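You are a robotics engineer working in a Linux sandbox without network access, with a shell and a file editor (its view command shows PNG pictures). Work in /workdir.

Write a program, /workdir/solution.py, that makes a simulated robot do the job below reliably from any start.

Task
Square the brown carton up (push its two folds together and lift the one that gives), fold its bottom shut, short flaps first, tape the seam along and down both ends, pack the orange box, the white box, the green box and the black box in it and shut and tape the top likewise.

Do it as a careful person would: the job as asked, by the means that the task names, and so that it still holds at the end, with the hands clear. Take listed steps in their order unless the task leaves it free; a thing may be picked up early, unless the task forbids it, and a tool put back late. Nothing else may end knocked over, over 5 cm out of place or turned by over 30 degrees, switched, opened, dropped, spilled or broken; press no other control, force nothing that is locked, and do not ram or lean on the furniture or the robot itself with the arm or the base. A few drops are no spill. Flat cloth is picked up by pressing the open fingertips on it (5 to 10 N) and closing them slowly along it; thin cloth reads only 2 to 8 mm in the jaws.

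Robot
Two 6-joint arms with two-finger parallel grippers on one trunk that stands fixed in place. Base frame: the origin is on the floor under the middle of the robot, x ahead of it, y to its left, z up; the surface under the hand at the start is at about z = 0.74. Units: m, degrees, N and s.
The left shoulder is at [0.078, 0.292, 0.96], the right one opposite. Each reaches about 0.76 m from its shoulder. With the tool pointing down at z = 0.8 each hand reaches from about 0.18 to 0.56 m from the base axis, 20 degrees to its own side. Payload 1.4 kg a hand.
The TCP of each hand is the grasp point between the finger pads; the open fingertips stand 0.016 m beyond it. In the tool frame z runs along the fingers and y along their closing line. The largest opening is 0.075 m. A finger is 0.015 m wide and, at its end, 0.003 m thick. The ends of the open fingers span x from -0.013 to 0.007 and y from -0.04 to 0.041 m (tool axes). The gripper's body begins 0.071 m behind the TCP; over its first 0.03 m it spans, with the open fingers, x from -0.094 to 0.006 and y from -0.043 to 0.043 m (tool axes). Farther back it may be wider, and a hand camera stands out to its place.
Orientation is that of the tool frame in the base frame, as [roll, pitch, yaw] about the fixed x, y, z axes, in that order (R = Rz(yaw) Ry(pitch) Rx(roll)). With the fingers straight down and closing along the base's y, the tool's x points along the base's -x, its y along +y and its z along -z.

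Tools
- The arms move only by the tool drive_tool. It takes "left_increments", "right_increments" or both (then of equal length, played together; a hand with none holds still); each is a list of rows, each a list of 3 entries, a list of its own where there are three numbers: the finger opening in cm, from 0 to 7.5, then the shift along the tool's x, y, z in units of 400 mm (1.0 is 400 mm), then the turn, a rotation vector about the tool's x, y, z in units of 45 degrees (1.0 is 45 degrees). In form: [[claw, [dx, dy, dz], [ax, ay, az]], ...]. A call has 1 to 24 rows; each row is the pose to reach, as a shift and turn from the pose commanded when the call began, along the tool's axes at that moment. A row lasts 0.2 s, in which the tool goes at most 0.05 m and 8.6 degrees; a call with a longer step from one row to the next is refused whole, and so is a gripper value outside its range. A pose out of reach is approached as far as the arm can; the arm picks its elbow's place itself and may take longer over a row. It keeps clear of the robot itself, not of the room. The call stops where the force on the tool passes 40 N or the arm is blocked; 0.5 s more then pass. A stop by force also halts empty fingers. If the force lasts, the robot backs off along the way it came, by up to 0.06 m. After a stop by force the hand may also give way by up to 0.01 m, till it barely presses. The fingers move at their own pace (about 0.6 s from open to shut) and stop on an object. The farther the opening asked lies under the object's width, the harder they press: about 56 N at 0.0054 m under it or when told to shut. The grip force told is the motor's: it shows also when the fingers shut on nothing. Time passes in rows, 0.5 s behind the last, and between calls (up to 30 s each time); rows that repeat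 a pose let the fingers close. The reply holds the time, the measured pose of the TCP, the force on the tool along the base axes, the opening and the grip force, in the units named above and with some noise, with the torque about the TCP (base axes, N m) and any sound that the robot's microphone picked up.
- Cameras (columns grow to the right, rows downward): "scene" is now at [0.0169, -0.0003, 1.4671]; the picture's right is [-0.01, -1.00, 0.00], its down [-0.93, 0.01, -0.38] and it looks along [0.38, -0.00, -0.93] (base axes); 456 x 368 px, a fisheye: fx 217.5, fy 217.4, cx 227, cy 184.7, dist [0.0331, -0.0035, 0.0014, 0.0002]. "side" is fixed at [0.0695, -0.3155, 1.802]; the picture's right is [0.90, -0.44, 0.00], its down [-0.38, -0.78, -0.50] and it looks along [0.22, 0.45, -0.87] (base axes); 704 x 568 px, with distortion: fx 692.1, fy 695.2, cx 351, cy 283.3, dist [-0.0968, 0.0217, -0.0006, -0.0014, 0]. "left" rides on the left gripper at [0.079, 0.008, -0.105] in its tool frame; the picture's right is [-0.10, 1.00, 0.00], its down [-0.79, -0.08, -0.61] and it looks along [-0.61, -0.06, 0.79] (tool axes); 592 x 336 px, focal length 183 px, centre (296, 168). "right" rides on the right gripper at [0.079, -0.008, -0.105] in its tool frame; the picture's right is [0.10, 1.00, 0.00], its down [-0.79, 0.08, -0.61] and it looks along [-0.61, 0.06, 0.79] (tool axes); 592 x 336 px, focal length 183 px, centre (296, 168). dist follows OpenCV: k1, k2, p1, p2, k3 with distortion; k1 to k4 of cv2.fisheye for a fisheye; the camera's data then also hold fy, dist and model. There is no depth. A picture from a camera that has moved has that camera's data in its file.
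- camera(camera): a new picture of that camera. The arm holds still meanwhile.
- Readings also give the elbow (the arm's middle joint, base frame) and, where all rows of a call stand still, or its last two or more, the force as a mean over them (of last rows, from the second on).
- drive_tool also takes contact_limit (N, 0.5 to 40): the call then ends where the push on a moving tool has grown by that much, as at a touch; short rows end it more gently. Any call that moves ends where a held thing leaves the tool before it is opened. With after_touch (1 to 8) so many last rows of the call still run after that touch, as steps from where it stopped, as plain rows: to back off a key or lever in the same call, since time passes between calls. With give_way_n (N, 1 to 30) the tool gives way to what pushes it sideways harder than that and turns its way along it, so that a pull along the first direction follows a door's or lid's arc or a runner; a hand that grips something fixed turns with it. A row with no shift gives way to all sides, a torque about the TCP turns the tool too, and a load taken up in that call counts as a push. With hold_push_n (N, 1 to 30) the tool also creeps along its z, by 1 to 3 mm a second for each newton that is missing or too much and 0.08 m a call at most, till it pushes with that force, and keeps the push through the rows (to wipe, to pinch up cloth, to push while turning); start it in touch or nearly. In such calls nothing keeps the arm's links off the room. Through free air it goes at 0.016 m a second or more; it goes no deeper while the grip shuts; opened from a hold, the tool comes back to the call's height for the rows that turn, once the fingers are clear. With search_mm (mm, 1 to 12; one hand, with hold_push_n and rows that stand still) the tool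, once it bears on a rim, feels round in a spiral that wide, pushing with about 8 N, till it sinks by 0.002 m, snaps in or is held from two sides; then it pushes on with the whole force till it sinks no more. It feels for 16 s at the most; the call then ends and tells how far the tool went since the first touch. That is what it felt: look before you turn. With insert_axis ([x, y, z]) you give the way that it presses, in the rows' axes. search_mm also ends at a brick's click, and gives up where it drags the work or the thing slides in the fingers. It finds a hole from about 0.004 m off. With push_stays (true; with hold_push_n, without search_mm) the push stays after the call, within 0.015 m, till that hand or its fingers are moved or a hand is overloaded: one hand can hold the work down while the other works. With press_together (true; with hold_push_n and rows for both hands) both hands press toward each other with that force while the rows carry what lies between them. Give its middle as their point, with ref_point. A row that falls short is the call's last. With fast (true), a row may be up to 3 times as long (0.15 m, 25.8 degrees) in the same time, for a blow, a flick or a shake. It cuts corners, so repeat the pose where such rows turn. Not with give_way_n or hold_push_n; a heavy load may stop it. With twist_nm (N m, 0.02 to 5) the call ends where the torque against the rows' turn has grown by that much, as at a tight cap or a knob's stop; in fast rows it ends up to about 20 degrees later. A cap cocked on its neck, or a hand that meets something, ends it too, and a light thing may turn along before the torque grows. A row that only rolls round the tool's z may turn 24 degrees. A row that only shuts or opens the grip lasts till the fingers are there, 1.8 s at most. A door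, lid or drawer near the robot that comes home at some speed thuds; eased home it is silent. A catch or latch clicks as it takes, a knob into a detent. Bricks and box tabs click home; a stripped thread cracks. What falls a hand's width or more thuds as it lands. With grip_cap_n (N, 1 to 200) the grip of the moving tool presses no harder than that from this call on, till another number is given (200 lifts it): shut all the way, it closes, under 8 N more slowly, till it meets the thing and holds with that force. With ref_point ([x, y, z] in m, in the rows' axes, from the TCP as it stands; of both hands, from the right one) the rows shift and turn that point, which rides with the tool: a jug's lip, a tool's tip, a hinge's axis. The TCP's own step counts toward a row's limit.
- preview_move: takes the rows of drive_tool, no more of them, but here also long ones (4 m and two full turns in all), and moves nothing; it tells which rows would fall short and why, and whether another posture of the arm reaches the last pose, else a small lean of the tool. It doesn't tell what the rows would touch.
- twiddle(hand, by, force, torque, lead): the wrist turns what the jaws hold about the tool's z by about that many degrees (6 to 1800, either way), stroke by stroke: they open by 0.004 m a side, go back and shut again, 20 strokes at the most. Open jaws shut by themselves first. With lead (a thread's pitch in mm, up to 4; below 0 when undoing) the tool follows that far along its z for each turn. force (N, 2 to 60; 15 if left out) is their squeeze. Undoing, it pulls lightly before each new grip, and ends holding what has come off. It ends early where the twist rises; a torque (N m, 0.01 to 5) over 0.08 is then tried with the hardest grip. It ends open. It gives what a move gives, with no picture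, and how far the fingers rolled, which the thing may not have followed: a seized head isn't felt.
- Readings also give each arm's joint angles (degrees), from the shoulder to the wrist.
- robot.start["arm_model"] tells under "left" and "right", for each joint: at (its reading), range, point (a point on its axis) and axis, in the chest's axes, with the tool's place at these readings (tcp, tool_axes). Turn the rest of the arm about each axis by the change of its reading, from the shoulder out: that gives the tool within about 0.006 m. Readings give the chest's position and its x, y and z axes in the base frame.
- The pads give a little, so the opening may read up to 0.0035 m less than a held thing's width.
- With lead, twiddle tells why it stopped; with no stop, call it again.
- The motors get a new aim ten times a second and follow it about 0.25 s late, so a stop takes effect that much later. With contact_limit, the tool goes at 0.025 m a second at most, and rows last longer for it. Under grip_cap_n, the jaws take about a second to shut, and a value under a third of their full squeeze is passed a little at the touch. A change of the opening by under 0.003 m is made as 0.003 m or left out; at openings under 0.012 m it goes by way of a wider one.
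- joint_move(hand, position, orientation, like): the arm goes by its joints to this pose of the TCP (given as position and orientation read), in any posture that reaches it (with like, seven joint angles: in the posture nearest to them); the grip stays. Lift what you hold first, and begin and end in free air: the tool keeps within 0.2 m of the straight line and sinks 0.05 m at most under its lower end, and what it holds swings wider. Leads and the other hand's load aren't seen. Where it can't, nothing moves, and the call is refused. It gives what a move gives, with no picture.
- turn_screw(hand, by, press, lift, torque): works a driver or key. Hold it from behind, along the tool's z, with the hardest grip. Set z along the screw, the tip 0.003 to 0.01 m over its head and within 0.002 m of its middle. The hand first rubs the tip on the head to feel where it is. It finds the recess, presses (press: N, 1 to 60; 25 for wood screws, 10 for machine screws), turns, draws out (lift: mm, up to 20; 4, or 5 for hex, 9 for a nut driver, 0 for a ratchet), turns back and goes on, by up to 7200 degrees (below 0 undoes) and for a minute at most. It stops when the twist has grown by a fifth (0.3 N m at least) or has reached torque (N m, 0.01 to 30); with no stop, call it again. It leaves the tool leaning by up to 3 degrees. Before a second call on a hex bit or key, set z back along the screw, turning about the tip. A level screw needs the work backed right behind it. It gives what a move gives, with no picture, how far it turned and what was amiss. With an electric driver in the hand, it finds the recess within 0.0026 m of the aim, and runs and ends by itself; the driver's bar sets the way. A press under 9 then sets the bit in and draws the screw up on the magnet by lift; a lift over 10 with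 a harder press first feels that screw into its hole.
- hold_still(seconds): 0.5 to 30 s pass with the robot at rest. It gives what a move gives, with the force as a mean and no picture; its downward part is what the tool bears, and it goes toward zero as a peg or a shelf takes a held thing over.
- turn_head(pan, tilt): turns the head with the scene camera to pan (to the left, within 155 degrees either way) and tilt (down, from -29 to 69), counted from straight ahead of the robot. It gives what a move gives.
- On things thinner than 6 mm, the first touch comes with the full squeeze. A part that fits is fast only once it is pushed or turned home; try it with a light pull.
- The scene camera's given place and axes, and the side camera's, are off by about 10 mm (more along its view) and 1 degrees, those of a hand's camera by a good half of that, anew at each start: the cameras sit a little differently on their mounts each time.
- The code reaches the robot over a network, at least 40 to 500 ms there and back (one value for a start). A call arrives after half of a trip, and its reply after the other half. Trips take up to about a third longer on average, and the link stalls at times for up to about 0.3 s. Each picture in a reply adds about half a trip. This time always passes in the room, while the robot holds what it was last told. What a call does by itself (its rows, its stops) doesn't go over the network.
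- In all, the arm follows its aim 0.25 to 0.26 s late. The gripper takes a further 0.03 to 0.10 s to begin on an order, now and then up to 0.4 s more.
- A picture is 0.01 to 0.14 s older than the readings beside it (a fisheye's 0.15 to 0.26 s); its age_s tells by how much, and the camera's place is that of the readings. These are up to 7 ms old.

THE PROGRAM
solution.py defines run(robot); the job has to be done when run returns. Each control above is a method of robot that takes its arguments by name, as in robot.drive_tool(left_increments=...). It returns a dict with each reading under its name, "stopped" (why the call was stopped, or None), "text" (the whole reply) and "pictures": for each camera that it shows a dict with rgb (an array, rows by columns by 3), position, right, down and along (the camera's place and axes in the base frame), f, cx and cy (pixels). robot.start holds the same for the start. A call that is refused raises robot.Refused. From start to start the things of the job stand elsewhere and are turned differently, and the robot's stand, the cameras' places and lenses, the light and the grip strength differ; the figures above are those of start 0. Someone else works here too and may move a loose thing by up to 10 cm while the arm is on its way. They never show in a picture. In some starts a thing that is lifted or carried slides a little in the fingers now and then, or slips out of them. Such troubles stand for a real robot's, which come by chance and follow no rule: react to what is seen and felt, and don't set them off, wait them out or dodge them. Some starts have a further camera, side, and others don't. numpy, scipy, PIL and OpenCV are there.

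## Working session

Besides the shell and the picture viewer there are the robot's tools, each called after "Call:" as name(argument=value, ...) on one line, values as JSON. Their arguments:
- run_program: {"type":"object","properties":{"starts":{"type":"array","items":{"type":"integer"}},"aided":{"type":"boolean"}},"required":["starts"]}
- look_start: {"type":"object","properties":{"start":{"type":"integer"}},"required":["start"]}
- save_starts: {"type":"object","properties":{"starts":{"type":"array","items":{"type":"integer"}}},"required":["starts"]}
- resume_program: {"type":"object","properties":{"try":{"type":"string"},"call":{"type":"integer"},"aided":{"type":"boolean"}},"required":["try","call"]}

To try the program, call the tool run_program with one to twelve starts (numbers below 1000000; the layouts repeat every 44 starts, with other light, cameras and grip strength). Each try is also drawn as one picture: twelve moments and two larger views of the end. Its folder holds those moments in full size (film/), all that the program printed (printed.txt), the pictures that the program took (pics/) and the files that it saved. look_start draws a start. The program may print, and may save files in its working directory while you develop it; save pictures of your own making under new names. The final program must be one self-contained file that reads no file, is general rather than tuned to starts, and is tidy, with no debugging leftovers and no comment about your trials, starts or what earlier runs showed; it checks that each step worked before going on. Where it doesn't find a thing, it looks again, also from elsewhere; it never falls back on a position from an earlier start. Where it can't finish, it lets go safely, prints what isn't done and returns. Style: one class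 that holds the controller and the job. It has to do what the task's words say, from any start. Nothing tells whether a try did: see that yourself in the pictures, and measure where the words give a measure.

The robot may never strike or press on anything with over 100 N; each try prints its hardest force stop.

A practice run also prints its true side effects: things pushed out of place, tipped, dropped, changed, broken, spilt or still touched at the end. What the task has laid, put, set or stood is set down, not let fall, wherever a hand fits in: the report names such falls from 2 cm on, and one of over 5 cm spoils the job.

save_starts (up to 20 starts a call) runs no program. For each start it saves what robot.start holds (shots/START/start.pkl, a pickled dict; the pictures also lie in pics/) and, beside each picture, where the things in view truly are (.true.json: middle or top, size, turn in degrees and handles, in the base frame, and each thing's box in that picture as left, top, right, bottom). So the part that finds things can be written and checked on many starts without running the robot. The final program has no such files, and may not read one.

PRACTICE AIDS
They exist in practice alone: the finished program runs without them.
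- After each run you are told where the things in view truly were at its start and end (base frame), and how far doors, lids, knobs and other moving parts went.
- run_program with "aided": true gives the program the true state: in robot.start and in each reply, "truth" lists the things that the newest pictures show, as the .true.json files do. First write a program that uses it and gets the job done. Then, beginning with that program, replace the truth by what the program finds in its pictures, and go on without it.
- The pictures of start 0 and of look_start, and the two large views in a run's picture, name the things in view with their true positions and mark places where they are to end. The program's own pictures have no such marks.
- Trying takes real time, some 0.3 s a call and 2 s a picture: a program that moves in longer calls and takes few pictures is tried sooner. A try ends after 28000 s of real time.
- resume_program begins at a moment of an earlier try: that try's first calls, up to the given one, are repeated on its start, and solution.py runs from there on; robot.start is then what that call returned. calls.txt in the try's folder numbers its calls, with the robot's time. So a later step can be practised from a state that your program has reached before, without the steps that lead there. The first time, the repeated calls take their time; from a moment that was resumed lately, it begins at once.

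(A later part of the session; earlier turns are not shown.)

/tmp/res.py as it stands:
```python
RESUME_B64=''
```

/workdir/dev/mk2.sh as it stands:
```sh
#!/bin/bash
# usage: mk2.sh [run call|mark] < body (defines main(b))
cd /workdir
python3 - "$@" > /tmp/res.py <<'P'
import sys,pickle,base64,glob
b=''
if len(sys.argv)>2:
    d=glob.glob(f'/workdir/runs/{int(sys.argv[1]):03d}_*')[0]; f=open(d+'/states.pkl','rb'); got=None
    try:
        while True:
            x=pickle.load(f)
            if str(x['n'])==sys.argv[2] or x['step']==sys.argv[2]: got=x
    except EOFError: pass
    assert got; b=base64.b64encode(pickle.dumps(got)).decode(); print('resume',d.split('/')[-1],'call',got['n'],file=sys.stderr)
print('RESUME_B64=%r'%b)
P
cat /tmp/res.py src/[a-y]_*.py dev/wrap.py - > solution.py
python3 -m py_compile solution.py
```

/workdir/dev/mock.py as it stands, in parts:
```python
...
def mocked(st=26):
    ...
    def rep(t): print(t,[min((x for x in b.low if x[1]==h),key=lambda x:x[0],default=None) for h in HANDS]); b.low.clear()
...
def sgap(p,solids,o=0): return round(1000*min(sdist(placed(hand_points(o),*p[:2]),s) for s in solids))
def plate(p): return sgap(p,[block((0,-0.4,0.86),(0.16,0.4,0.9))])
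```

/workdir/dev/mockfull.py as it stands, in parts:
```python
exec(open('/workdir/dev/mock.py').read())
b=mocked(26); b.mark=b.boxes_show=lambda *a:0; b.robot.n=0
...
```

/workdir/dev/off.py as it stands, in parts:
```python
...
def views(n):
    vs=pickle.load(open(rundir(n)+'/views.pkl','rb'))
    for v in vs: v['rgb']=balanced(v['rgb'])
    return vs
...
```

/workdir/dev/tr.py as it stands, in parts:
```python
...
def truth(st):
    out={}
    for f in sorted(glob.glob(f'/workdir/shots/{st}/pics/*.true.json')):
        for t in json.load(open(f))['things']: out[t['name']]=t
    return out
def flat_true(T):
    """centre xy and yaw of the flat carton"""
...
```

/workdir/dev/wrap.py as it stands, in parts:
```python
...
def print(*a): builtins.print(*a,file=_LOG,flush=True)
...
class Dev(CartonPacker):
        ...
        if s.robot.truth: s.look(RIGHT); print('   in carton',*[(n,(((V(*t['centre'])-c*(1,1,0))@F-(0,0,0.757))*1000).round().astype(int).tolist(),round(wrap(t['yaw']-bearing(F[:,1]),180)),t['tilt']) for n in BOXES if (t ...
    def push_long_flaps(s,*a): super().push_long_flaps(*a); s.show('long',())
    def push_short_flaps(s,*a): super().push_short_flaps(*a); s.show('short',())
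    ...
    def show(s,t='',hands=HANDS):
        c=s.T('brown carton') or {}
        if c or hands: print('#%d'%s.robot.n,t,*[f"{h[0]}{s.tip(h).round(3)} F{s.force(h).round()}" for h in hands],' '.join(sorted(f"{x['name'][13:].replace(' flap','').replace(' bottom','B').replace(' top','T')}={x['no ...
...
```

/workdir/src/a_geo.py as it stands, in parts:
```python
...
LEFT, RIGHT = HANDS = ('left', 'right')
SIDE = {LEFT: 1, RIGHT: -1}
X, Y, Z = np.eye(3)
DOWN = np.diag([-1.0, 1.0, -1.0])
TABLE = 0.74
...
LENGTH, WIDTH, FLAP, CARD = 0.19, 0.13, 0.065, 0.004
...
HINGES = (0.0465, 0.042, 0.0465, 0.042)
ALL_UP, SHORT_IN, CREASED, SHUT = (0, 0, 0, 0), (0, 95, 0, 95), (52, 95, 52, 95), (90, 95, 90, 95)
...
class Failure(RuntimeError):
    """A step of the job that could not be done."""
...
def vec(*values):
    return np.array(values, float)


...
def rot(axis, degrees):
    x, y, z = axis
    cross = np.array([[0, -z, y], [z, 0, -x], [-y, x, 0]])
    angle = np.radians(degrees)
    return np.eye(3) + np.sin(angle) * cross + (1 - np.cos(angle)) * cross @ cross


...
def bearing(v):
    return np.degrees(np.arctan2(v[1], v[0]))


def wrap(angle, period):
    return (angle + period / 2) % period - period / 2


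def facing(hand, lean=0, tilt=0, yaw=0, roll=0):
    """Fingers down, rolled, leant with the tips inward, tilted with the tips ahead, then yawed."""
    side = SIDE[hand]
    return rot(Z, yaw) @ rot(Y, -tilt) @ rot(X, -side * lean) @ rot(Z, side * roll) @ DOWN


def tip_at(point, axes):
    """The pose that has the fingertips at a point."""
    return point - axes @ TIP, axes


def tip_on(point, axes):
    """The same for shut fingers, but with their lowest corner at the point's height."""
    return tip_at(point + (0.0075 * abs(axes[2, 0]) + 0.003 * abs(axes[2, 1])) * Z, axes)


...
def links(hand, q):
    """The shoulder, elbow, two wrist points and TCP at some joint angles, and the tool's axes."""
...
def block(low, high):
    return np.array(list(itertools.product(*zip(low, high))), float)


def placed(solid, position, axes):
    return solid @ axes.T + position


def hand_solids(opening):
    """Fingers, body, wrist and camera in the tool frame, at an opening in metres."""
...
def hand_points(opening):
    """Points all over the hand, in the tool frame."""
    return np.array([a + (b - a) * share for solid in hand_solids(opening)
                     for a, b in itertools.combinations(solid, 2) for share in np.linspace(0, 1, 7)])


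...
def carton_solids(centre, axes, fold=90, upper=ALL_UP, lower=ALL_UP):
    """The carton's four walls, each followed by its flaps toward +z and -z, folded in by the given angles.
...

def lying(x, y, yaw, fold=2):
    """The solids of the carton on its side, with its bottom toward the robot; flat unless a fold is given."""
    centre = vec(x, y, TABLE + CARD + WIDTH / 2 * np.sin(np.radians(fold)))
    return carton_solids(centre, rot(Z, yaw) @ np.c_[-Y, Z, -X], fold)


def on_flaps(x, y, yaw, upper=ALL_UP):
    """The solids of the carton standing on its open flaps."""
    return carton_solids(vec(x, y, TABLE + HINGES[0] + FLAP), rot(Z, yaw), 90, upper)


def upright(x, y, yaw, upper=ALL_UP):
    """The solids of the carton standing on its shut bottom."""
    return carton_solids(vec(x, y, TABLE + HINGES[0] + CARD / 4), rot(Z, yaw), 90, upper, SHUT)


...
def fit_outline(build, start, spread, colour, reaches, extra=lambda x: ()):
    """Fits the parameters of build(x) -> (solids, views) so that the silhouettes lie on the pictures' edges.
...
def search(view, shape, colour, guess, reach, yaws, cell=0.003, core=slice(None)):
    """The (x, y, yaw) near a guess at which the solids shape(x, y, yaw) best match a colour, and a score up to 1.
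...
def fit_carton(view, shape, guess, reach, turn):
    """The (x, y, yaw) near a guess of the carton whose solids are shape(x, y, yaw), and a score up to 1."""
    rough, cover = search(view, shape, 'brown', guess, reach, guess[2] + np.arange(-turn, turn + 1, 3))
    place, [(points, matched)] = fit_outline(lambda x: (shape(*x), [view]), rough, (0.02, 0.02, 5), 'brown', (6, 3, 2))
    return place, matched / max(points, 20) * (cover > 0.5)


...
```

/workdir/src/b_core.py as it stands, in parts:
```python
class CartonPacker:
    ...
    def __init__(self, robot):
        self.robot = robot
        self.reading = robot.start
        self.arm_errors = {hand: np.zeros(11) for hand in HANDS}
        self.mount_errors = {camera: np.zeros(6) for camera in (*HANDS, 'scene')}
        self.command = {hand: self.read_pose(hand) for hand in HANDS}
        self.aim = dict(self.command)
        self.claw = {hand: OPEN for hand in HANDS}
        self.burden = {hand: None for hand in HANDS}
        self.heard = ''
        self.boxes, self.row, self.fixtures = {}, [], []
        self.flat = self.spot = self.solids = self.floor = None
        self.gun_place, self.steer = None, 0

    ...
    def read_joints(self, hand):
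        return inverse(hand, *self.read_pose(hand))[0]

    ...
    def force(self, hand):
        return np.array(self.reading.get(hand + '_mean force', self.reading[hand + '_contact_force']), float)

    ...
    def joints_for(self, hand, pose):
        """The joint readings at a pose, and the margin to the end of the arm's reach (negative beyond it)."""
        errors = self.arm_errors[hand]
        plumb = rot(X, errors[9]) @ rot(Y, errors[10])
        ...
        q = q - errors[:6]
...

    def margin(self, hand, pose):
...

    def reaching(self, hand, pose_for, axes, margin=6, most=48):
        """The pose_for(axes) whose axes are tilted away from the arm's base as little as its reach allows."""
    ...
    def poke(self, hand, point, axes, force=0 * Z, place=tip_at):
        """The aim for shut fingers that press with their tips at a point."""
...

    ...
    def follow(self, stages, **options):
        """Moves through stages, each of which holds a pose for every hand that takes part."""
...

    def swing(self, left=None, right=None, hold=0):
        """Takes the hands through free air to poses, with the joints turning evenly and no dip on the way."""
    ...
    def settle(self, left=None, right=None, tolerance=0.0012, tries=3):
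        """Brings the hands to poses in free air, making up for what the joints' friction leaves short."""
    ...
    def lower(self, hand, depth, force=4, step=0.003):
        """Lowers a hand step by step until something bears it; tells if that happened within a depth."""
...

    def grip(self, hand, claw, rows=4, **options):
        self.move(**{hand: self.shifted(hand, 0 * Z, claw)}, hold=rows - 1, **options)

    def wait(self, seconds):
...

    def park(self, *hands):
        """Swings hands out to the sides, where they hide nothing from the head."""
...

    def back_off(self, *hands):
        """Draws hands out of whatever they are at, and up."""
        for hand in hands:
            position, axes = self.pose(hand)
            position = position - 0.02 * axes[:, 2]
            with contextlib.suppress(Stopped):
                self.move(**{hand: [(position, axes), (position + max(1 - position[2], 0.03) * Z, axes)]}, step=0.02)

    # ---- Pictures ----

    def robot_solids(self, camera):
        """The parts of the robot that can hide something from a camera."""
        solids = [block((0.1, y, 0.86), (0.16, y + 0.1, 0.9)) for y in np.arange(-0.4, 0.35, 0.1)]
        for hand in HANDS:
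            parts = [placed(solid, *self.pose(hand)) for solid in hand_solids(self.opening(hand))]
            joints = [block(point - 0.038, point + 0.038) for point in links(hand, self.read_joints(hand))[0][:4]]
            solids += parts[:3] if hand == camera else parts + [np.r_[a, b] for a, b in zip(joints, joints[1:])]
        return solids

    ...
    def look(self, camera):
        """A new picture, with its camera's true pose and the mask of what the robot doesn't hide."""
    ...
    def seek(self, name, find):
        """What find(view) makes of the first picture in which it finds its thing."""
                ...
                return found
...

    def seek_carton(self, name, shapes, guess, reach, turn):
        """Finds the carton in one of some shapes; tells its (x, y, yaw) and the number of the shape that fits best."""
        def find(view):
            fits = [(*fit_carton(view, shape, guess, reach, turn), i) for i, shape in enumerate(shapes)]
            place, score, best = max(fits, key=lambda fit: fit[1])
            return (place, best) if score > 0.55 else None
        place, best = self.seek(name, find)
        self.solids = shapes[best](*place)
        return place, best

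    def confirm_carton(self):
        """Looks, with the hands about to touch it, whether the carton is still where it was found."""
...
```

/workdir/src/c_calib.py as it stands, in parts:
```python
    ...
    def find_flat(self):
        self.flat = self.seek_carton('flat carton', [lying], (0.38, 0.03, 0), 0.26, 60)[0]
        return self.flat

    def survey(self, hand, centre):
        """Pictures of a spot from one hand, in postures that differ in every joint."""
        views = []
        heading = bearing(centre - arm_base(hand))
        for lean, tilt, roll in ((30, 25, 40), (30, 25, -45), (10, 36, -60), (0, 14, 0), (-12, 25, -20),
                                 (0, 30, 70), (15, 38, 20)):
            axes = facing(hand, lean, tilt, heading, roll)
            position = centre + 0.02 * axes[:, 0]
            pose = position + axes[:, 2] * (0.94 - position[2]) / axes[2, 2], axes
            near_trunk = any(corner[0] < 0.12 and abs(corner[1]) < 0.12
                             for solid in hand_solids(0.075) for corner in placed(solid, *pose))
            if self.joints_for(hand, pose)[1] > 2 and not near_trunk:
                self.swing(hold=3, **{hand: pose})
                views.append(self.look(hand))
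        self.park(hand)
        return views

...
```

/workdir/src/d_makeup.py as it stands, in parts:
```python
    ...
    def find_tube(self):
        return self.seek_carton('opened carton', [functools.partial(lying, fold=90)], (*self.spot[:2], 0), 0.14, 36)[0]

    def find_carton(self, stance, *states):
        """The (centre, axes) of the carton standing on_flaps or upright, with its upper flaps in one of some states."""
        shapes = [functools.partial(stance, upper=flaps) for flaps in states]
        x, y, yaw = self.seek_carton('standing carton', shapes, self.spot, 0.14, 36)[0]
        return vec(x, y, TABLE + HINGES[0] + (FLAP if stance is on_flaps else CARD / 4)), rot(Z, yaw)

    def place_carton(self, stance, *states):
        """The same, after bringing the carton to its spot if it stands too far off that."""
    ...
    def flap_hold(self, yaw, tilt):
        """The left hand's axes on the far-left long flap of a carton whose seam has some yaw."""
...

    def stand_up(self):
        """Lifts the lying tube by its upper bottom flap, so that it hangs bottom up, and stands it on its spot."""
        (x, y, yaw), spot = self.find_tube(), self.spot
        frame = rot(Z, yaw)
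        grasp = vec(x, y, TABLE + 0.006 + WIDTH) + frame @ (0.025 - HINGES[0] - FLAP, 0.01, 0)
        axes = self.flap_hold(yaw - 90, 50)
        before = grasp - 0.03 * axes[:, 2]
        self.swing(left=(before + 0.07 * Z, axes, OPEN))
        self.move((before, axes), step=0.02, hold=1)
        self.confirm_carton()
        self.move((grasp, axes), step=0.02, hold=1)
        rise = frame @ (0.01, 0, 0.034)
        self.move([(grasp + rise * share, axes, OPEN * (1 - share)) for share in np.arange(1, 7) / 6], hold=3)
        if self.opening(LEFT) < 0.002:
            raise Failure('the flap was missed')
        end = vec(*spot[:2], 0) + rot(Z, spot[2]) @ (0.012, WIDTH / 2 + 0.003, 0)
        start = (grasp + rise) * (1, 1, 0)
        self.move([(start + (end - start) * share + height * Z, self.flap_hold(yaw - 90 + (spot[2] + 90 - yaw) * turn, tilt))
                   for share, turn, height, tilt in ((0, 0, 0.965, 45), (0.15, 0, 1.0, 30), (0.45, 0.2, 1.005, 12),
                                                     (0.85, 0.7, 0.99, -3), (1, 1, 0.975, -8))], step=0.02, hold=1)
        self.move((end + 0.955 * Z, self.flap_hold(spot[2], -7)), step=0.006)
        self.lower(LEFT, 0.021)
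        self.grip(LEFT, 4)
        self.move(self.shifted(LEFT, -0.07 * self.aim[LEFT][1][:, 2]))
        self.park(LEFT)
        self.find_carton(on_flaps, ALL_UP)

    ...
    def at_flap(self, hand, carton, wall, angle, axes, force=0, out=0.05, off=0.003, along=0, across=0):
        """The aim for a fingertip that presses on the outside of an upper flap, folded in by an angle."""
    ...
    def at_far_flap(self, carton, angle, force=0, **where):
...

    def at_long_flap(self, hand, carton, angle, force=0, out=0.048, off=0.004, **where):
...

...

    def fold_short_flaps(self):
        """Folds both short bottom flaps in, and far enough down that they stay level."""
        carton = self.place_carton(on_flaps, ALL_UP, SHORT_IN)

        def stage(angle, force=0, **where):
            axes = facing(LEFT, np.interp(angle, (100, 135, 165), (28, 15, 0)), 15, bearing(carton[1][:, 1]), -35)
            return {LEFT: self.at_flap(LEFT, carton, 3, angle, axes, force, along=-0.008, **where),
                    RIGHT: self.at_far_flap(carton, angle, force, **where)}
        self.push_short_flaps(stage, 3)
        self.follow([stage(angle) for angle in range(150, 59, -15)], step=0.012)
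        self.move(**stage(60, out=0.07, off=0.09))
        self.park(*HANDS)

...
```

```bash
cd /workdir; cp -r src /tmp/src_ctx9a; python3 - <<'E'
import re
def sub(f,a,b,n=1):
    s=open(f).read(); assert s.count(a)>=1,(f,a); assert n!=1 or s.count(a)==1,(f,a,s.count(a)); open(f,'w').write(s.replace(a,b))
g='src/a_geo.py'
sub(g,'''def tip_on(point, axes):
    """The same for shut fingers, but with their lowest corner at the point's height."""
    return tip_at(point + (0.0075 * abs(axes[2, 0]) + 0.003 * abs(axes[2, 1])) * Z, axes)''','''def tip_on(point, axes, normal=Z):
    """The same for shut fingers whose corner is to touch a surface there."""
    return tip_at(point + np.abs(normal @ axes) @ (0.0075, 0.003, 0) * normal, axes)''')
sub(g,'''def lying(x, y, yaw, fold=2):
    """The solids of the carton on its side, with its bottom toward the robot; flat unless a fold is given."""
    centre = vec(x, y, TABLE + CARD + WIDTH / 2 * np.sin(np.radians(fold)))
    return carton_solids(centre, rot(Z, yaw) @ np.c_[-Y, Z, -X], fold)


def on_flaps(x, y, yaw, upper=ALL_UP):
    """The solids of the carton standing on its open flaps."""
    return carton_solids(vec(x, y, TABLE + HINGES[0] + FLAP), rot(Z, yaw), 90, upper)


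def upright(x, y, yaw, upper=ALL_UP):
    """The solids of the carton standing on its shut bottom."""
    return carton_solids(vec(x, y, TABLE + HINGES[0] + CARD / 4), rot(Z, yaw), 90, upper, SHUT)
''','''def lying(x, y, yaw, skew=0, fold=2):
    """The solids of the carton on its side, with its bottom toward the robot; flat unless a fold is given."""
    fold += skew * np.sin(np.radians(fold))
    centre = vec(x, y, TABLE + CARD + WIDTH / 2 * np.sin(np.radians(fold)))
    return carton_solids(centre, rot(Z, yaw) @ np.c_[-Y, Z, -X], fold)


def on_flaps(x, y, yaw, skew=0, upper=ALL_UP):
    """The solids of the carton standing on its open flaps, out of square by a skew."""
    return carton_solids(vec(x, y, TABLE + HINGES[0] + FLAP), rot(Z, yaw), 90 + skew, upper)


def upright(x, y, yaw, skew=0, upper=ALL_UP):
    """The solids of the carton standing on its shut bottom."""
    return carton_solids(vec(x, y, TABLE + HINGES[0] + CARD / 4), rot(Z, yaw), 90 + skew, upper, SHUT)
''')
sub(g,'''    """The (x, y, yaw) near a guess of the carton whose solids are shape(x, y, yaw), and a score up to 1."""
    rough, cover = search(view, shape, 'brown', guess, reach, guess[2] + np.arange(-turn, turn + 1, 3))
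    place, [(points, matched)] = fit_outline(lambda x: (shape(*x), [view]), rough, (0.02, 0.02, 5), 'brown', (6, 3, 2))
''','''    """The (x, y, yaw, skew) near a guess of the carton whose solids are shape(x, y, yaw, skew), and a score up to 1."""
    rough, cover = search(view, shape, 'brown', guess, reach, guess[2] + np.arange(-turn, turn + 1, 3))
    place, [(points, matched)] = fit_outline(lambda x: (shape(*x), [view]), (*rough, 0), (0.02, 0.02, 5, 4), 'brown',
                                             (7, 5, 3, 2))
''')
c='src/b_core.py'
sub(c,'''        self.flat = self.spot = self.solids = self.floor = None
''','''        self.flat = self.spot = self.solids = self.skew = self.floor = None
''')
sub(c,'''            position = position - 0.02 * axes[:, 2]
            with contextlib.suppress(Stopped):
                self.move(**{hand: [(position, axes), (position + max(1 - position[2], 0.03) * Z, axes)]}, step=0.02)
''','''            position = position - 0.02 * axes[:, 2]
            high = self.reaching(hand, lambda axes: (position + max(1 - position[2], 0.03) * Z, axes), axes, 1)
            for pose in (position, axes), high:
                with contextlib.suppress(Stopped):
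                    self.move(**{hand: pose}, step=0.02)
''')
sub(c,'''            joints = [block(point - 0.038, point + 0.038) for point in links(hand, self.read_joints(hand))[0][:4]]
''','''            joints = [block(point - size, point + size)
                      for point, size in zip(links(hand, self.read_joints(hand))[0], (0.038, 0.038, 0.046, 0.04))]
''')
sub(c,'''        """Finds the carton in one of some shapes; tells its (x, y, yaw) and the number of the shape that fits best."""''','''        """The (x, y, yaw) of the carton, which has one of some shapes."""''')
sub(c,'''            fits = [(*fit_carton(view, shape, guess, reach, turn), i) for i, shape in enumerate(shapes)]
            place, score, best = max(fits, key=lambda fit: fit[1])
            return (place, best) if score > 0.55 else None
        place, best = self.seek(name, find)
        self.solids = shapes[best](*place)
        return place, best
''','''            fits = [(*fit_carton(view, shape, guess, reach, turn), shape) for shape in shapes]
            place, score, shape = max(fits, key=lambda fit: fit[1])
            return (place, shape) if score > 0.55 else None
        place, shape = self.seek(name, find)
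        self.solids, self.skew = shape(*place), place[3]
        return place[:3]
''')
sub(c,'''    def grip(self, hand, claw''','''    def bear_down(self, hand, aim_for, force):
        """Finds the rise at which aim_for(rise) has a hand press down with some force."""
        rise = 0
        for _ in range(4):
            self.move(hold=2, **{hand: aim_for(rise)})
            excess = self.force(hand)[2] - force
            if abs(excess) < 3:
                break
            rise += excess / 3500
        return rise

    def grip(self, hand, claw''')
k='src/c_calib.py'
sub(k,'''(0.38, 0.03, 0), 0.26, 60)[0]''','''(0.38, 0.03, 0), 0.26, 60)''')
sub(k,'''            position = centre + 0.02 * axes[:, 0]
            pose = position + axes[:, 2] * (0.94 - position[2]) / axes[2, 2], axes
            near_trunk = any(corner[0] < 0.12 and abs(corner[1]) < 0.12
                             for solid in hand_solids(0.075) for corner in placed(solid, *pose))
            if self.joints_for(hand, pose)[1] > 2 and not near_trunk:
                self.swing(hold=3, **{hand: pose})
                views.append(self.look(hand))
''','''            position = centre + 0.02 * axes[:, 0]
            position += axes[:, 2] * (0.94 - position[2]) / axes[2, 2]
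            position += max(0.165 - placed(hand_points(0.075), position, axes)[:, 0].min(), 0) * X
            if self.margin(hand, (position, axes)) > 2:
                with contextlib.suppress(Stopped):
                    self.swing(hold=3, **{hand: (position, axes)})
                views.append(self.look(hand))
''')
d='src/d_makeup.py'
sub(d,'''(*self.spot[:2], 0), 0.14, 36)[0]''','''(*self.spot[:2], 0), 0.14, 36)''')
sub(d,'''self.spot, 0.14, 36)[0]''','''self.spot, 0.14, 36)''')
sub(d,'''(1, 1, 0.975, -8))], step=0.02, hold=1)
        self.move((end + 0.955 * Z, self.flap_hold(spot[2], -7)), step=0.006)
        self.lower(LEFT, 0.021)
''','''(1, 1, 0.975, -9))], step=0.02, hold=1)
        self.move((end + 0.954 * Z, self.flap_hold(spot[2], -9)), step=0.004, hold=2)
''')
s=open(d).read()
a=s.index("    def fold_short_flaps(self):"); 
s=s[:a]+'''    def true_up(self):
        """Pushes the standing tube's sharp corners together till it is square; tells where it then stands."""
        def stage(gap, z=0.03):
            return {hand: self.poke(hand, centre + frame @ (-side * (LENGTH / 2 + CARD + gap), side * across, z),
                                    facing(hand, 32, 12, bearing(frame[:, 1]), -35 * (hand == LEFT)), 0.5 * side * frame[:, 0],
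                                    functools.partial(tip_on, normal=-side * frame[:, 0])) for hand, side in SIDE.items()}
        for _ in range(3):
            centre, frame = self.place_carton(on_flaps, ALL_UP, SHORT_IN)
            if abs(self.skew) < 4:
                return centre, frame
            across = 0.05 * np.sign(self.skew)
            self.swing(**stage(0.035, 0.15))
            self.move(**stage(0.025), hold=1)
            self.confirm_carton()
            self.settle(**stage(0.016))
            self.move(**stage(0), step=0.003, hold=1)
            self.follow([stage(0.025), stage(0.035, 0.15)], step=0.02)
            self.park(*HANDS)
        raise Failure('the carton stays out of square')

    def fold_short_flaps(self):
        """Folds both short bottom flaps in, and far enough down that they stay level."""
        carton = self.true_up()

        def stage(angle, force=0, **where):
            axes = facing(LEFT, np.interp(angle, (100, 135, 165), (28, 15, 0)), 15, bearing(carton[1][:, 1]), -35)
            return {LEFT: self.at_flap(LEFT, carton, 3, angle, axes, force, along=-0.008, **where),
                    RIGHT: self.at_far_flap(carton, angle, force, **where)}
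        self.push_short_flaps(stage, 3)
        self.follow([stage(angle) for angle in range(150, 59, -15)], step=0.012)
        self.move(**stage(60, out=0.07, off=0.09))
        self.park(*HANDS)

    def reach_long_flaps(self, carton, *hands):
        def stage(**where):
            return {hand: self.at_long_flap(hand, carton, 0, **where) for hand in hands}
        self.swing(**stage(out=0.13, off=0.05))
        self.move(**stage(off=0.035), hold=1)
        if hands == HANDS:
            self.confirm_carton()
        self.settle(**stage(off=0.018), tolerance=0.002)

    def push_long_flap(self, hand, carton, steadying):
        """Folds a long flap flat; steadying(across) aims the other hand, which takes up the sideways push."""
        for group in (((-10, 0), (0, 1), (10, 4), (20, 6)), ((30, 6), (45, 5)), ((60, 5), (75, 5), (90, 5))):
            self.follow([{hand: self.at_long_flap(hand, carton, angle, force, 0.05),
                          OTHER[hand]: steadying(force * np.cos(np.radians(angle)))} for angle, force in group],
                        step=0.006, hold=1)
            if np.linalg.norm(self.pose(hand)[0] - self.at_long_flap(hand, carton, group[-1][0], 0, 0.05)[0]) > 0.02:
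                raise Failure('a long flap did not fold')

    def fold_long_flaps(self, carton, steadying, retreat):
        """Folds the right long flap while the left hand steadies the carton, holds it down, and folds the left one."""
        def holding(rise, across=0):
            return self.at_long_flap(RIGHT, carton, 90, 12, 0.05, 0.004 + rise, across=across)
        self.push_long_flap(RIGHT, carton, steadying)
        rise = self.bear_down(RIGHT, holding, 14)
        self.move(retreat, step=0.012)
        self.reach_long_flaps(carton, LEFT)
        self.push_long_flap(LEFT, carton, functools.partial(holding, rise))
        self.wait(8)
        self.follow([{hand: self.at_long_flap(hand, carton, angle) for hand in HANDS} for angle in (90, 75, 60, 45, 30)],
                    step=0.01)
        self.move(**{hand: self.at_long_flap(hand, carton, 30, out=0.09, off=0.05) for hand in HANDS})
        self.park(*HANDS)

    def fold_bottom(self):
        self.fold_short_flaps()
        carton = self.place_carton(on_flaps, SHORT_IN)
        self.reach_long_flaps(carton, *HANDS)
        self.fold_long_flaps(carton, lambda across: self.at_long_flap(LEFT, carton, 3.5 * across - 8, across, 0.038),
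                             self.at_long_flap(LEFT, carton, 0, off=0.035))

    def fold_top(self):
        """The boxes stop the near short flap from taking a set, so the left hand holds it down for the first long flap."""
        carton = self.place_carton(upright, ALL_UP, (0, 95, 0, 60))

        def near(angle, force=0, **where):
            axes = facing(LEFT, 0, np.interp(angle, (30, 90), (45, 32)), bearing(carton[1][:, 0]) - 12)
            return self.at_flap(LEFT, carton, 3, min(angle, 95), axes, force, along=0.022, **where)

        def holding(rise, across=0):
            return near(95, 10, off=0.003 + rise, across=-across)
        self.push_short_flaps(lambda *push, **where: {LEFT: near(*push, **where),
                                                      RIGHT: self.at_far_flap(carton, *push, **where)}, 4)
        self.move(right=[self.at_far_flap(carton, angle) for angle in range(150, 59, -15)], step=0.012)
        self.move(right=self.at_far_flap(carton, 60, out=0.07, off=0.09))
        rise = self.bear_down(LEFT, holding, 16)
        self.reach_long_flaps(carton, RIGHT)
        self.fold_long_flaps(carton, functools.partial(holding, rise),
                             [near(95), near(90, off=0.03), near(90, out=0.02, off=0.11)])

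'''
open(d,'w').write(s)
sub(g,'''SIDE = {LEFT: 1, RIGHT: -1}
''','''SIDE, OTHER = {LEFT: 1, RIGHT: -1}, {LEFT: RIGHT, RIGHT: LEFT}
''')
w='dev/wrap.py'
sub(w,"def push_long_flaps(s,*a): super().push_long_flaps(*a); s.show('long',())","def push_long_flap(s,*a): super().push_long_flap(*a); s.show('long')\n    def bear_down(s,h,*a): r=super().bear_down(h,*a); print('   bear',h,round(r*1000,1),s.force(h).round()); return r")
E
cat > /tmp/t.py <<'E'
exec(open('/workdir/dev/mock.py').read())
# survey pose counts
for st in range(44):
    t=flat_true(truth(st)); b=mocked(st); n=[]
    for h in HANDS:
        b.low.clear(); v=b.survey(h,vec(*t[:2],TABLE)); n.append(len(v))
    print(st,t[:2].round(2),n,end=' | ')
print()
b=mocked(26); b.confirm_carton=lambda:None
for sp in ((0.39,-0.05,-26),(0.42,0.06,-20),(0.36,-0.07,-33),(0.36,0.06,-33)):
  for sk in (-8,8):
    it=iter((sk,0))
    def pc(*a): b.skew=next(it); return vec(*sp[:2],TABLE+HINGES[0]+FLAP),rot(Z,sp[2])
    b.place_carton=pc; P=[]; mv=b.move
    def move(left=(),right=(),**k):
        if k.get('step')==0.003: P.append((left,right))
        mv(left,right,**k)
    b.move=move; b.true_up(); b.move=mv; b.rep((sp,sk)); S=on_flaps(*sp); print('   ',[sgap(p,S) for p in P[0]],plate(P[0][0]))
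E
python3 /tmp/t.py
```

```text
0 [0.26 0.1 ] [7, 7] | 1 [ 0.31 -0.03] [7, 7] | 2 [0.32 0.13] [7, 7] | 3 [0.44 0.04] [7, 7] | 4 [0.31 0.14] [7, 7] | 5 [0.38 0.05] [7, 7] | 6 [0.39 0.1 ] [7, 7] | 7 [0.32 0.07] [7, 7] | 8 [ 0.43 -0.03] [7, 7] | 9 [ 0.37 -0.04] [7, 7] | 10 [0.35 0.1 ] [7, 7] | 11 [0.31 0.01] [7, 7] | 12 [0.36 0.07] [7, 7] | 13 [0.29 0.05] [7, 7] | 14 [0.48 0.04] [7, 7] | 15 [ 0.4  -0.04] [7, 7] | 16 [0.34 0.06] [7, 7] | 17 [0.36 0.12] [7, 7] | 18 [0.39 0.03] [7, 7] | 19 [0.46 0.02] [7, 7] | 20 [0.4  0.07] [7, 7] | 21 [0.4  0.07] [7, 7] | 22 [ 0.4  -0.07] [7, 7] | 23 [ 0.35 -0.07] [7, 7] | 24 [0.38 0.04] [7, 7] | 25 [0.34 0.01] [7, 7] | 26 [0.37 0.01] [7, 7] | 27 [0.41 0.06] [7, 7] | 28 [ 0.42 -0.02] [7, 7] | 29 [0.47 0.07] [7, 7] | 30 [0.39 0.06] [7, 7] | 31 [0.42 0.01] [7, 7] | 32 [0.27 0.09] [7, 7] | 33 [0.36 0.07] [7, 7] | 34 [0.45 0.1 ] [7, 7] | 35 [0.4  0.17] [7, 6] | 36 [0.34 0.12] [7, 7] | Traceback (most recent call last):
  File "/tmp/t.py", line 6, in <module>
    b.low.clear(); v=b.survey(h,vec(*t[:2],TABLE)); n.append(len(v))
                                     ~^^^^
TypeError: 'NoneType' object is not subscriptable
```

```bash
cd /workdir; sed -i 's/^for st in range(44):/for st in []:/' /tmp/t.py; python3 /tmp/t.py
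```

```text
((0.39, -0.05, -26), -8) [(np.float64(10.8), 'left', array([-65., -10., 105.,  70.,  90.,  -0.])), (np.float64(8.4), 'right', array([ 20.,  61.,  34.,  76.,  56., -52.]))]
    [-2, -2] 14
((0.39, -0.05, -26), 8) [(np.float64(18.0), 'left', array([-65., -10., 105.,  70.,  90.,   0.])), (np.float64(6.1), 'right', array([ 14.,  50.,  55.,  82.,  60., -59.]))]
    [-2, -2] 17
((0.42, 0.06, -20), -8) [(np.float64(18.0), 'left', array([-65., -10., 105.,  70.,  90.,   0.])), (np.float64(0.0), 'right', array([ 28.,  63.,  14.,  87.,  54., -50.]))]
    [-2, -2] 14
((0.42, 0.06, -20), 8) [(np.float64(18.0), 'left', array([-65., -10., 105.,  70.,  90.,   0.])), (np.float64(9.8), 'right', array([ 23.,  60.,  36.,  73.,  56., -55.]))]
    [-2, -2] 30
((0.36, -0.07, -33), -8) [(np.float64(18.0), 'left', array([-65., -10., 105.,  70.,  90.,   0.])), (np.float64(6.4), 'right', array([ 16.,  58.,  39.,  82.,  56., -49.]))]
    [-2, -2] 14
((0.36, -0.07, -33), 8) [(np.float64(18.0), 'left', array([-65., -10., 105.,  70.,  90.,   0.])), (np.float64(6.6), 'right', array([  7.,  27.,  64.,  81.,  57., -59.]))]
    [-2, -2] 14
((0.36, 0.06, -33), -8) [(np.float64(18.0), 'left', array([-65., -10., 105.,  70.,  90.,   0.])), (np.float64(7.0), 'right', array([ 28.,  63.,  33.,  68.,  52., -34.]))]
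    [-2, -2] 14
((0.36, 0.06, -33), 8) [(np.float64(18.0), 'left', array([-65., -10., 105.,  70.,  90.,   0.])), (np.float64(7.1), 'right', array([ 23.,  55.,  47.,  81.,  56., -40.]))]
    [-2, -2] 14
```

```bash
cd /workdir; dev/mk2.sh < /dev/null; cat > dev/brief.sh <<'E'
#!/bin/bash
# brief.sh run-prefix : only the unusual lines of the logs
for d in /workdir/runs/$1*; do echo "--- $(basename $d) $(tail -1 $d/calls.txt | cut -c1-40)"; python3 - $d/log.txt ${2:-230} <<'P'
import sys,re
L=open(sys.argv[1],errors='replace').read().split('\n'); out=[]; i=0
for i,l in enumerate(L):
    m=re.match(r'   carton \[(.*)\] ([\d.]+)',l)
    if m:
        grp=[float(x.group(2)) for k in range(max(i-1,0),min(i+2,len(L))) if (x:=re.match(r'   carton \[(.*)\] ([\d.]+)',L[k]))]
        if max(grp)>0.72 and (abs(float(m.group(1).split()[-1]))<4 or float(m.group(2))<max(grp)): continue
    m=re.match(r'   confirm \[(.*)\] \[(.*)\]',l)
    if m:
        a,b=map(int,m.group(2).split())
        if b>0.65*a and max(abs(float(x)) for x in m.group(1).split())<4: continue
    m=re.match(r'   gun \w+ \[(.*?)\]',l)
    if m and max(abs(float(x)) for x in m.group(1).split())<8: continue
    if re.match(r'== MARK|   pick.*True|   gunfit|   tape|   cover 1.00|   in carton|#\d+ (long|short)|   cut [0-4] |   turn|   bear|   calib|$',l): continue
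    print(l[:int(sys.argv[2])])
P
done
E
```

```text
(no output)
```

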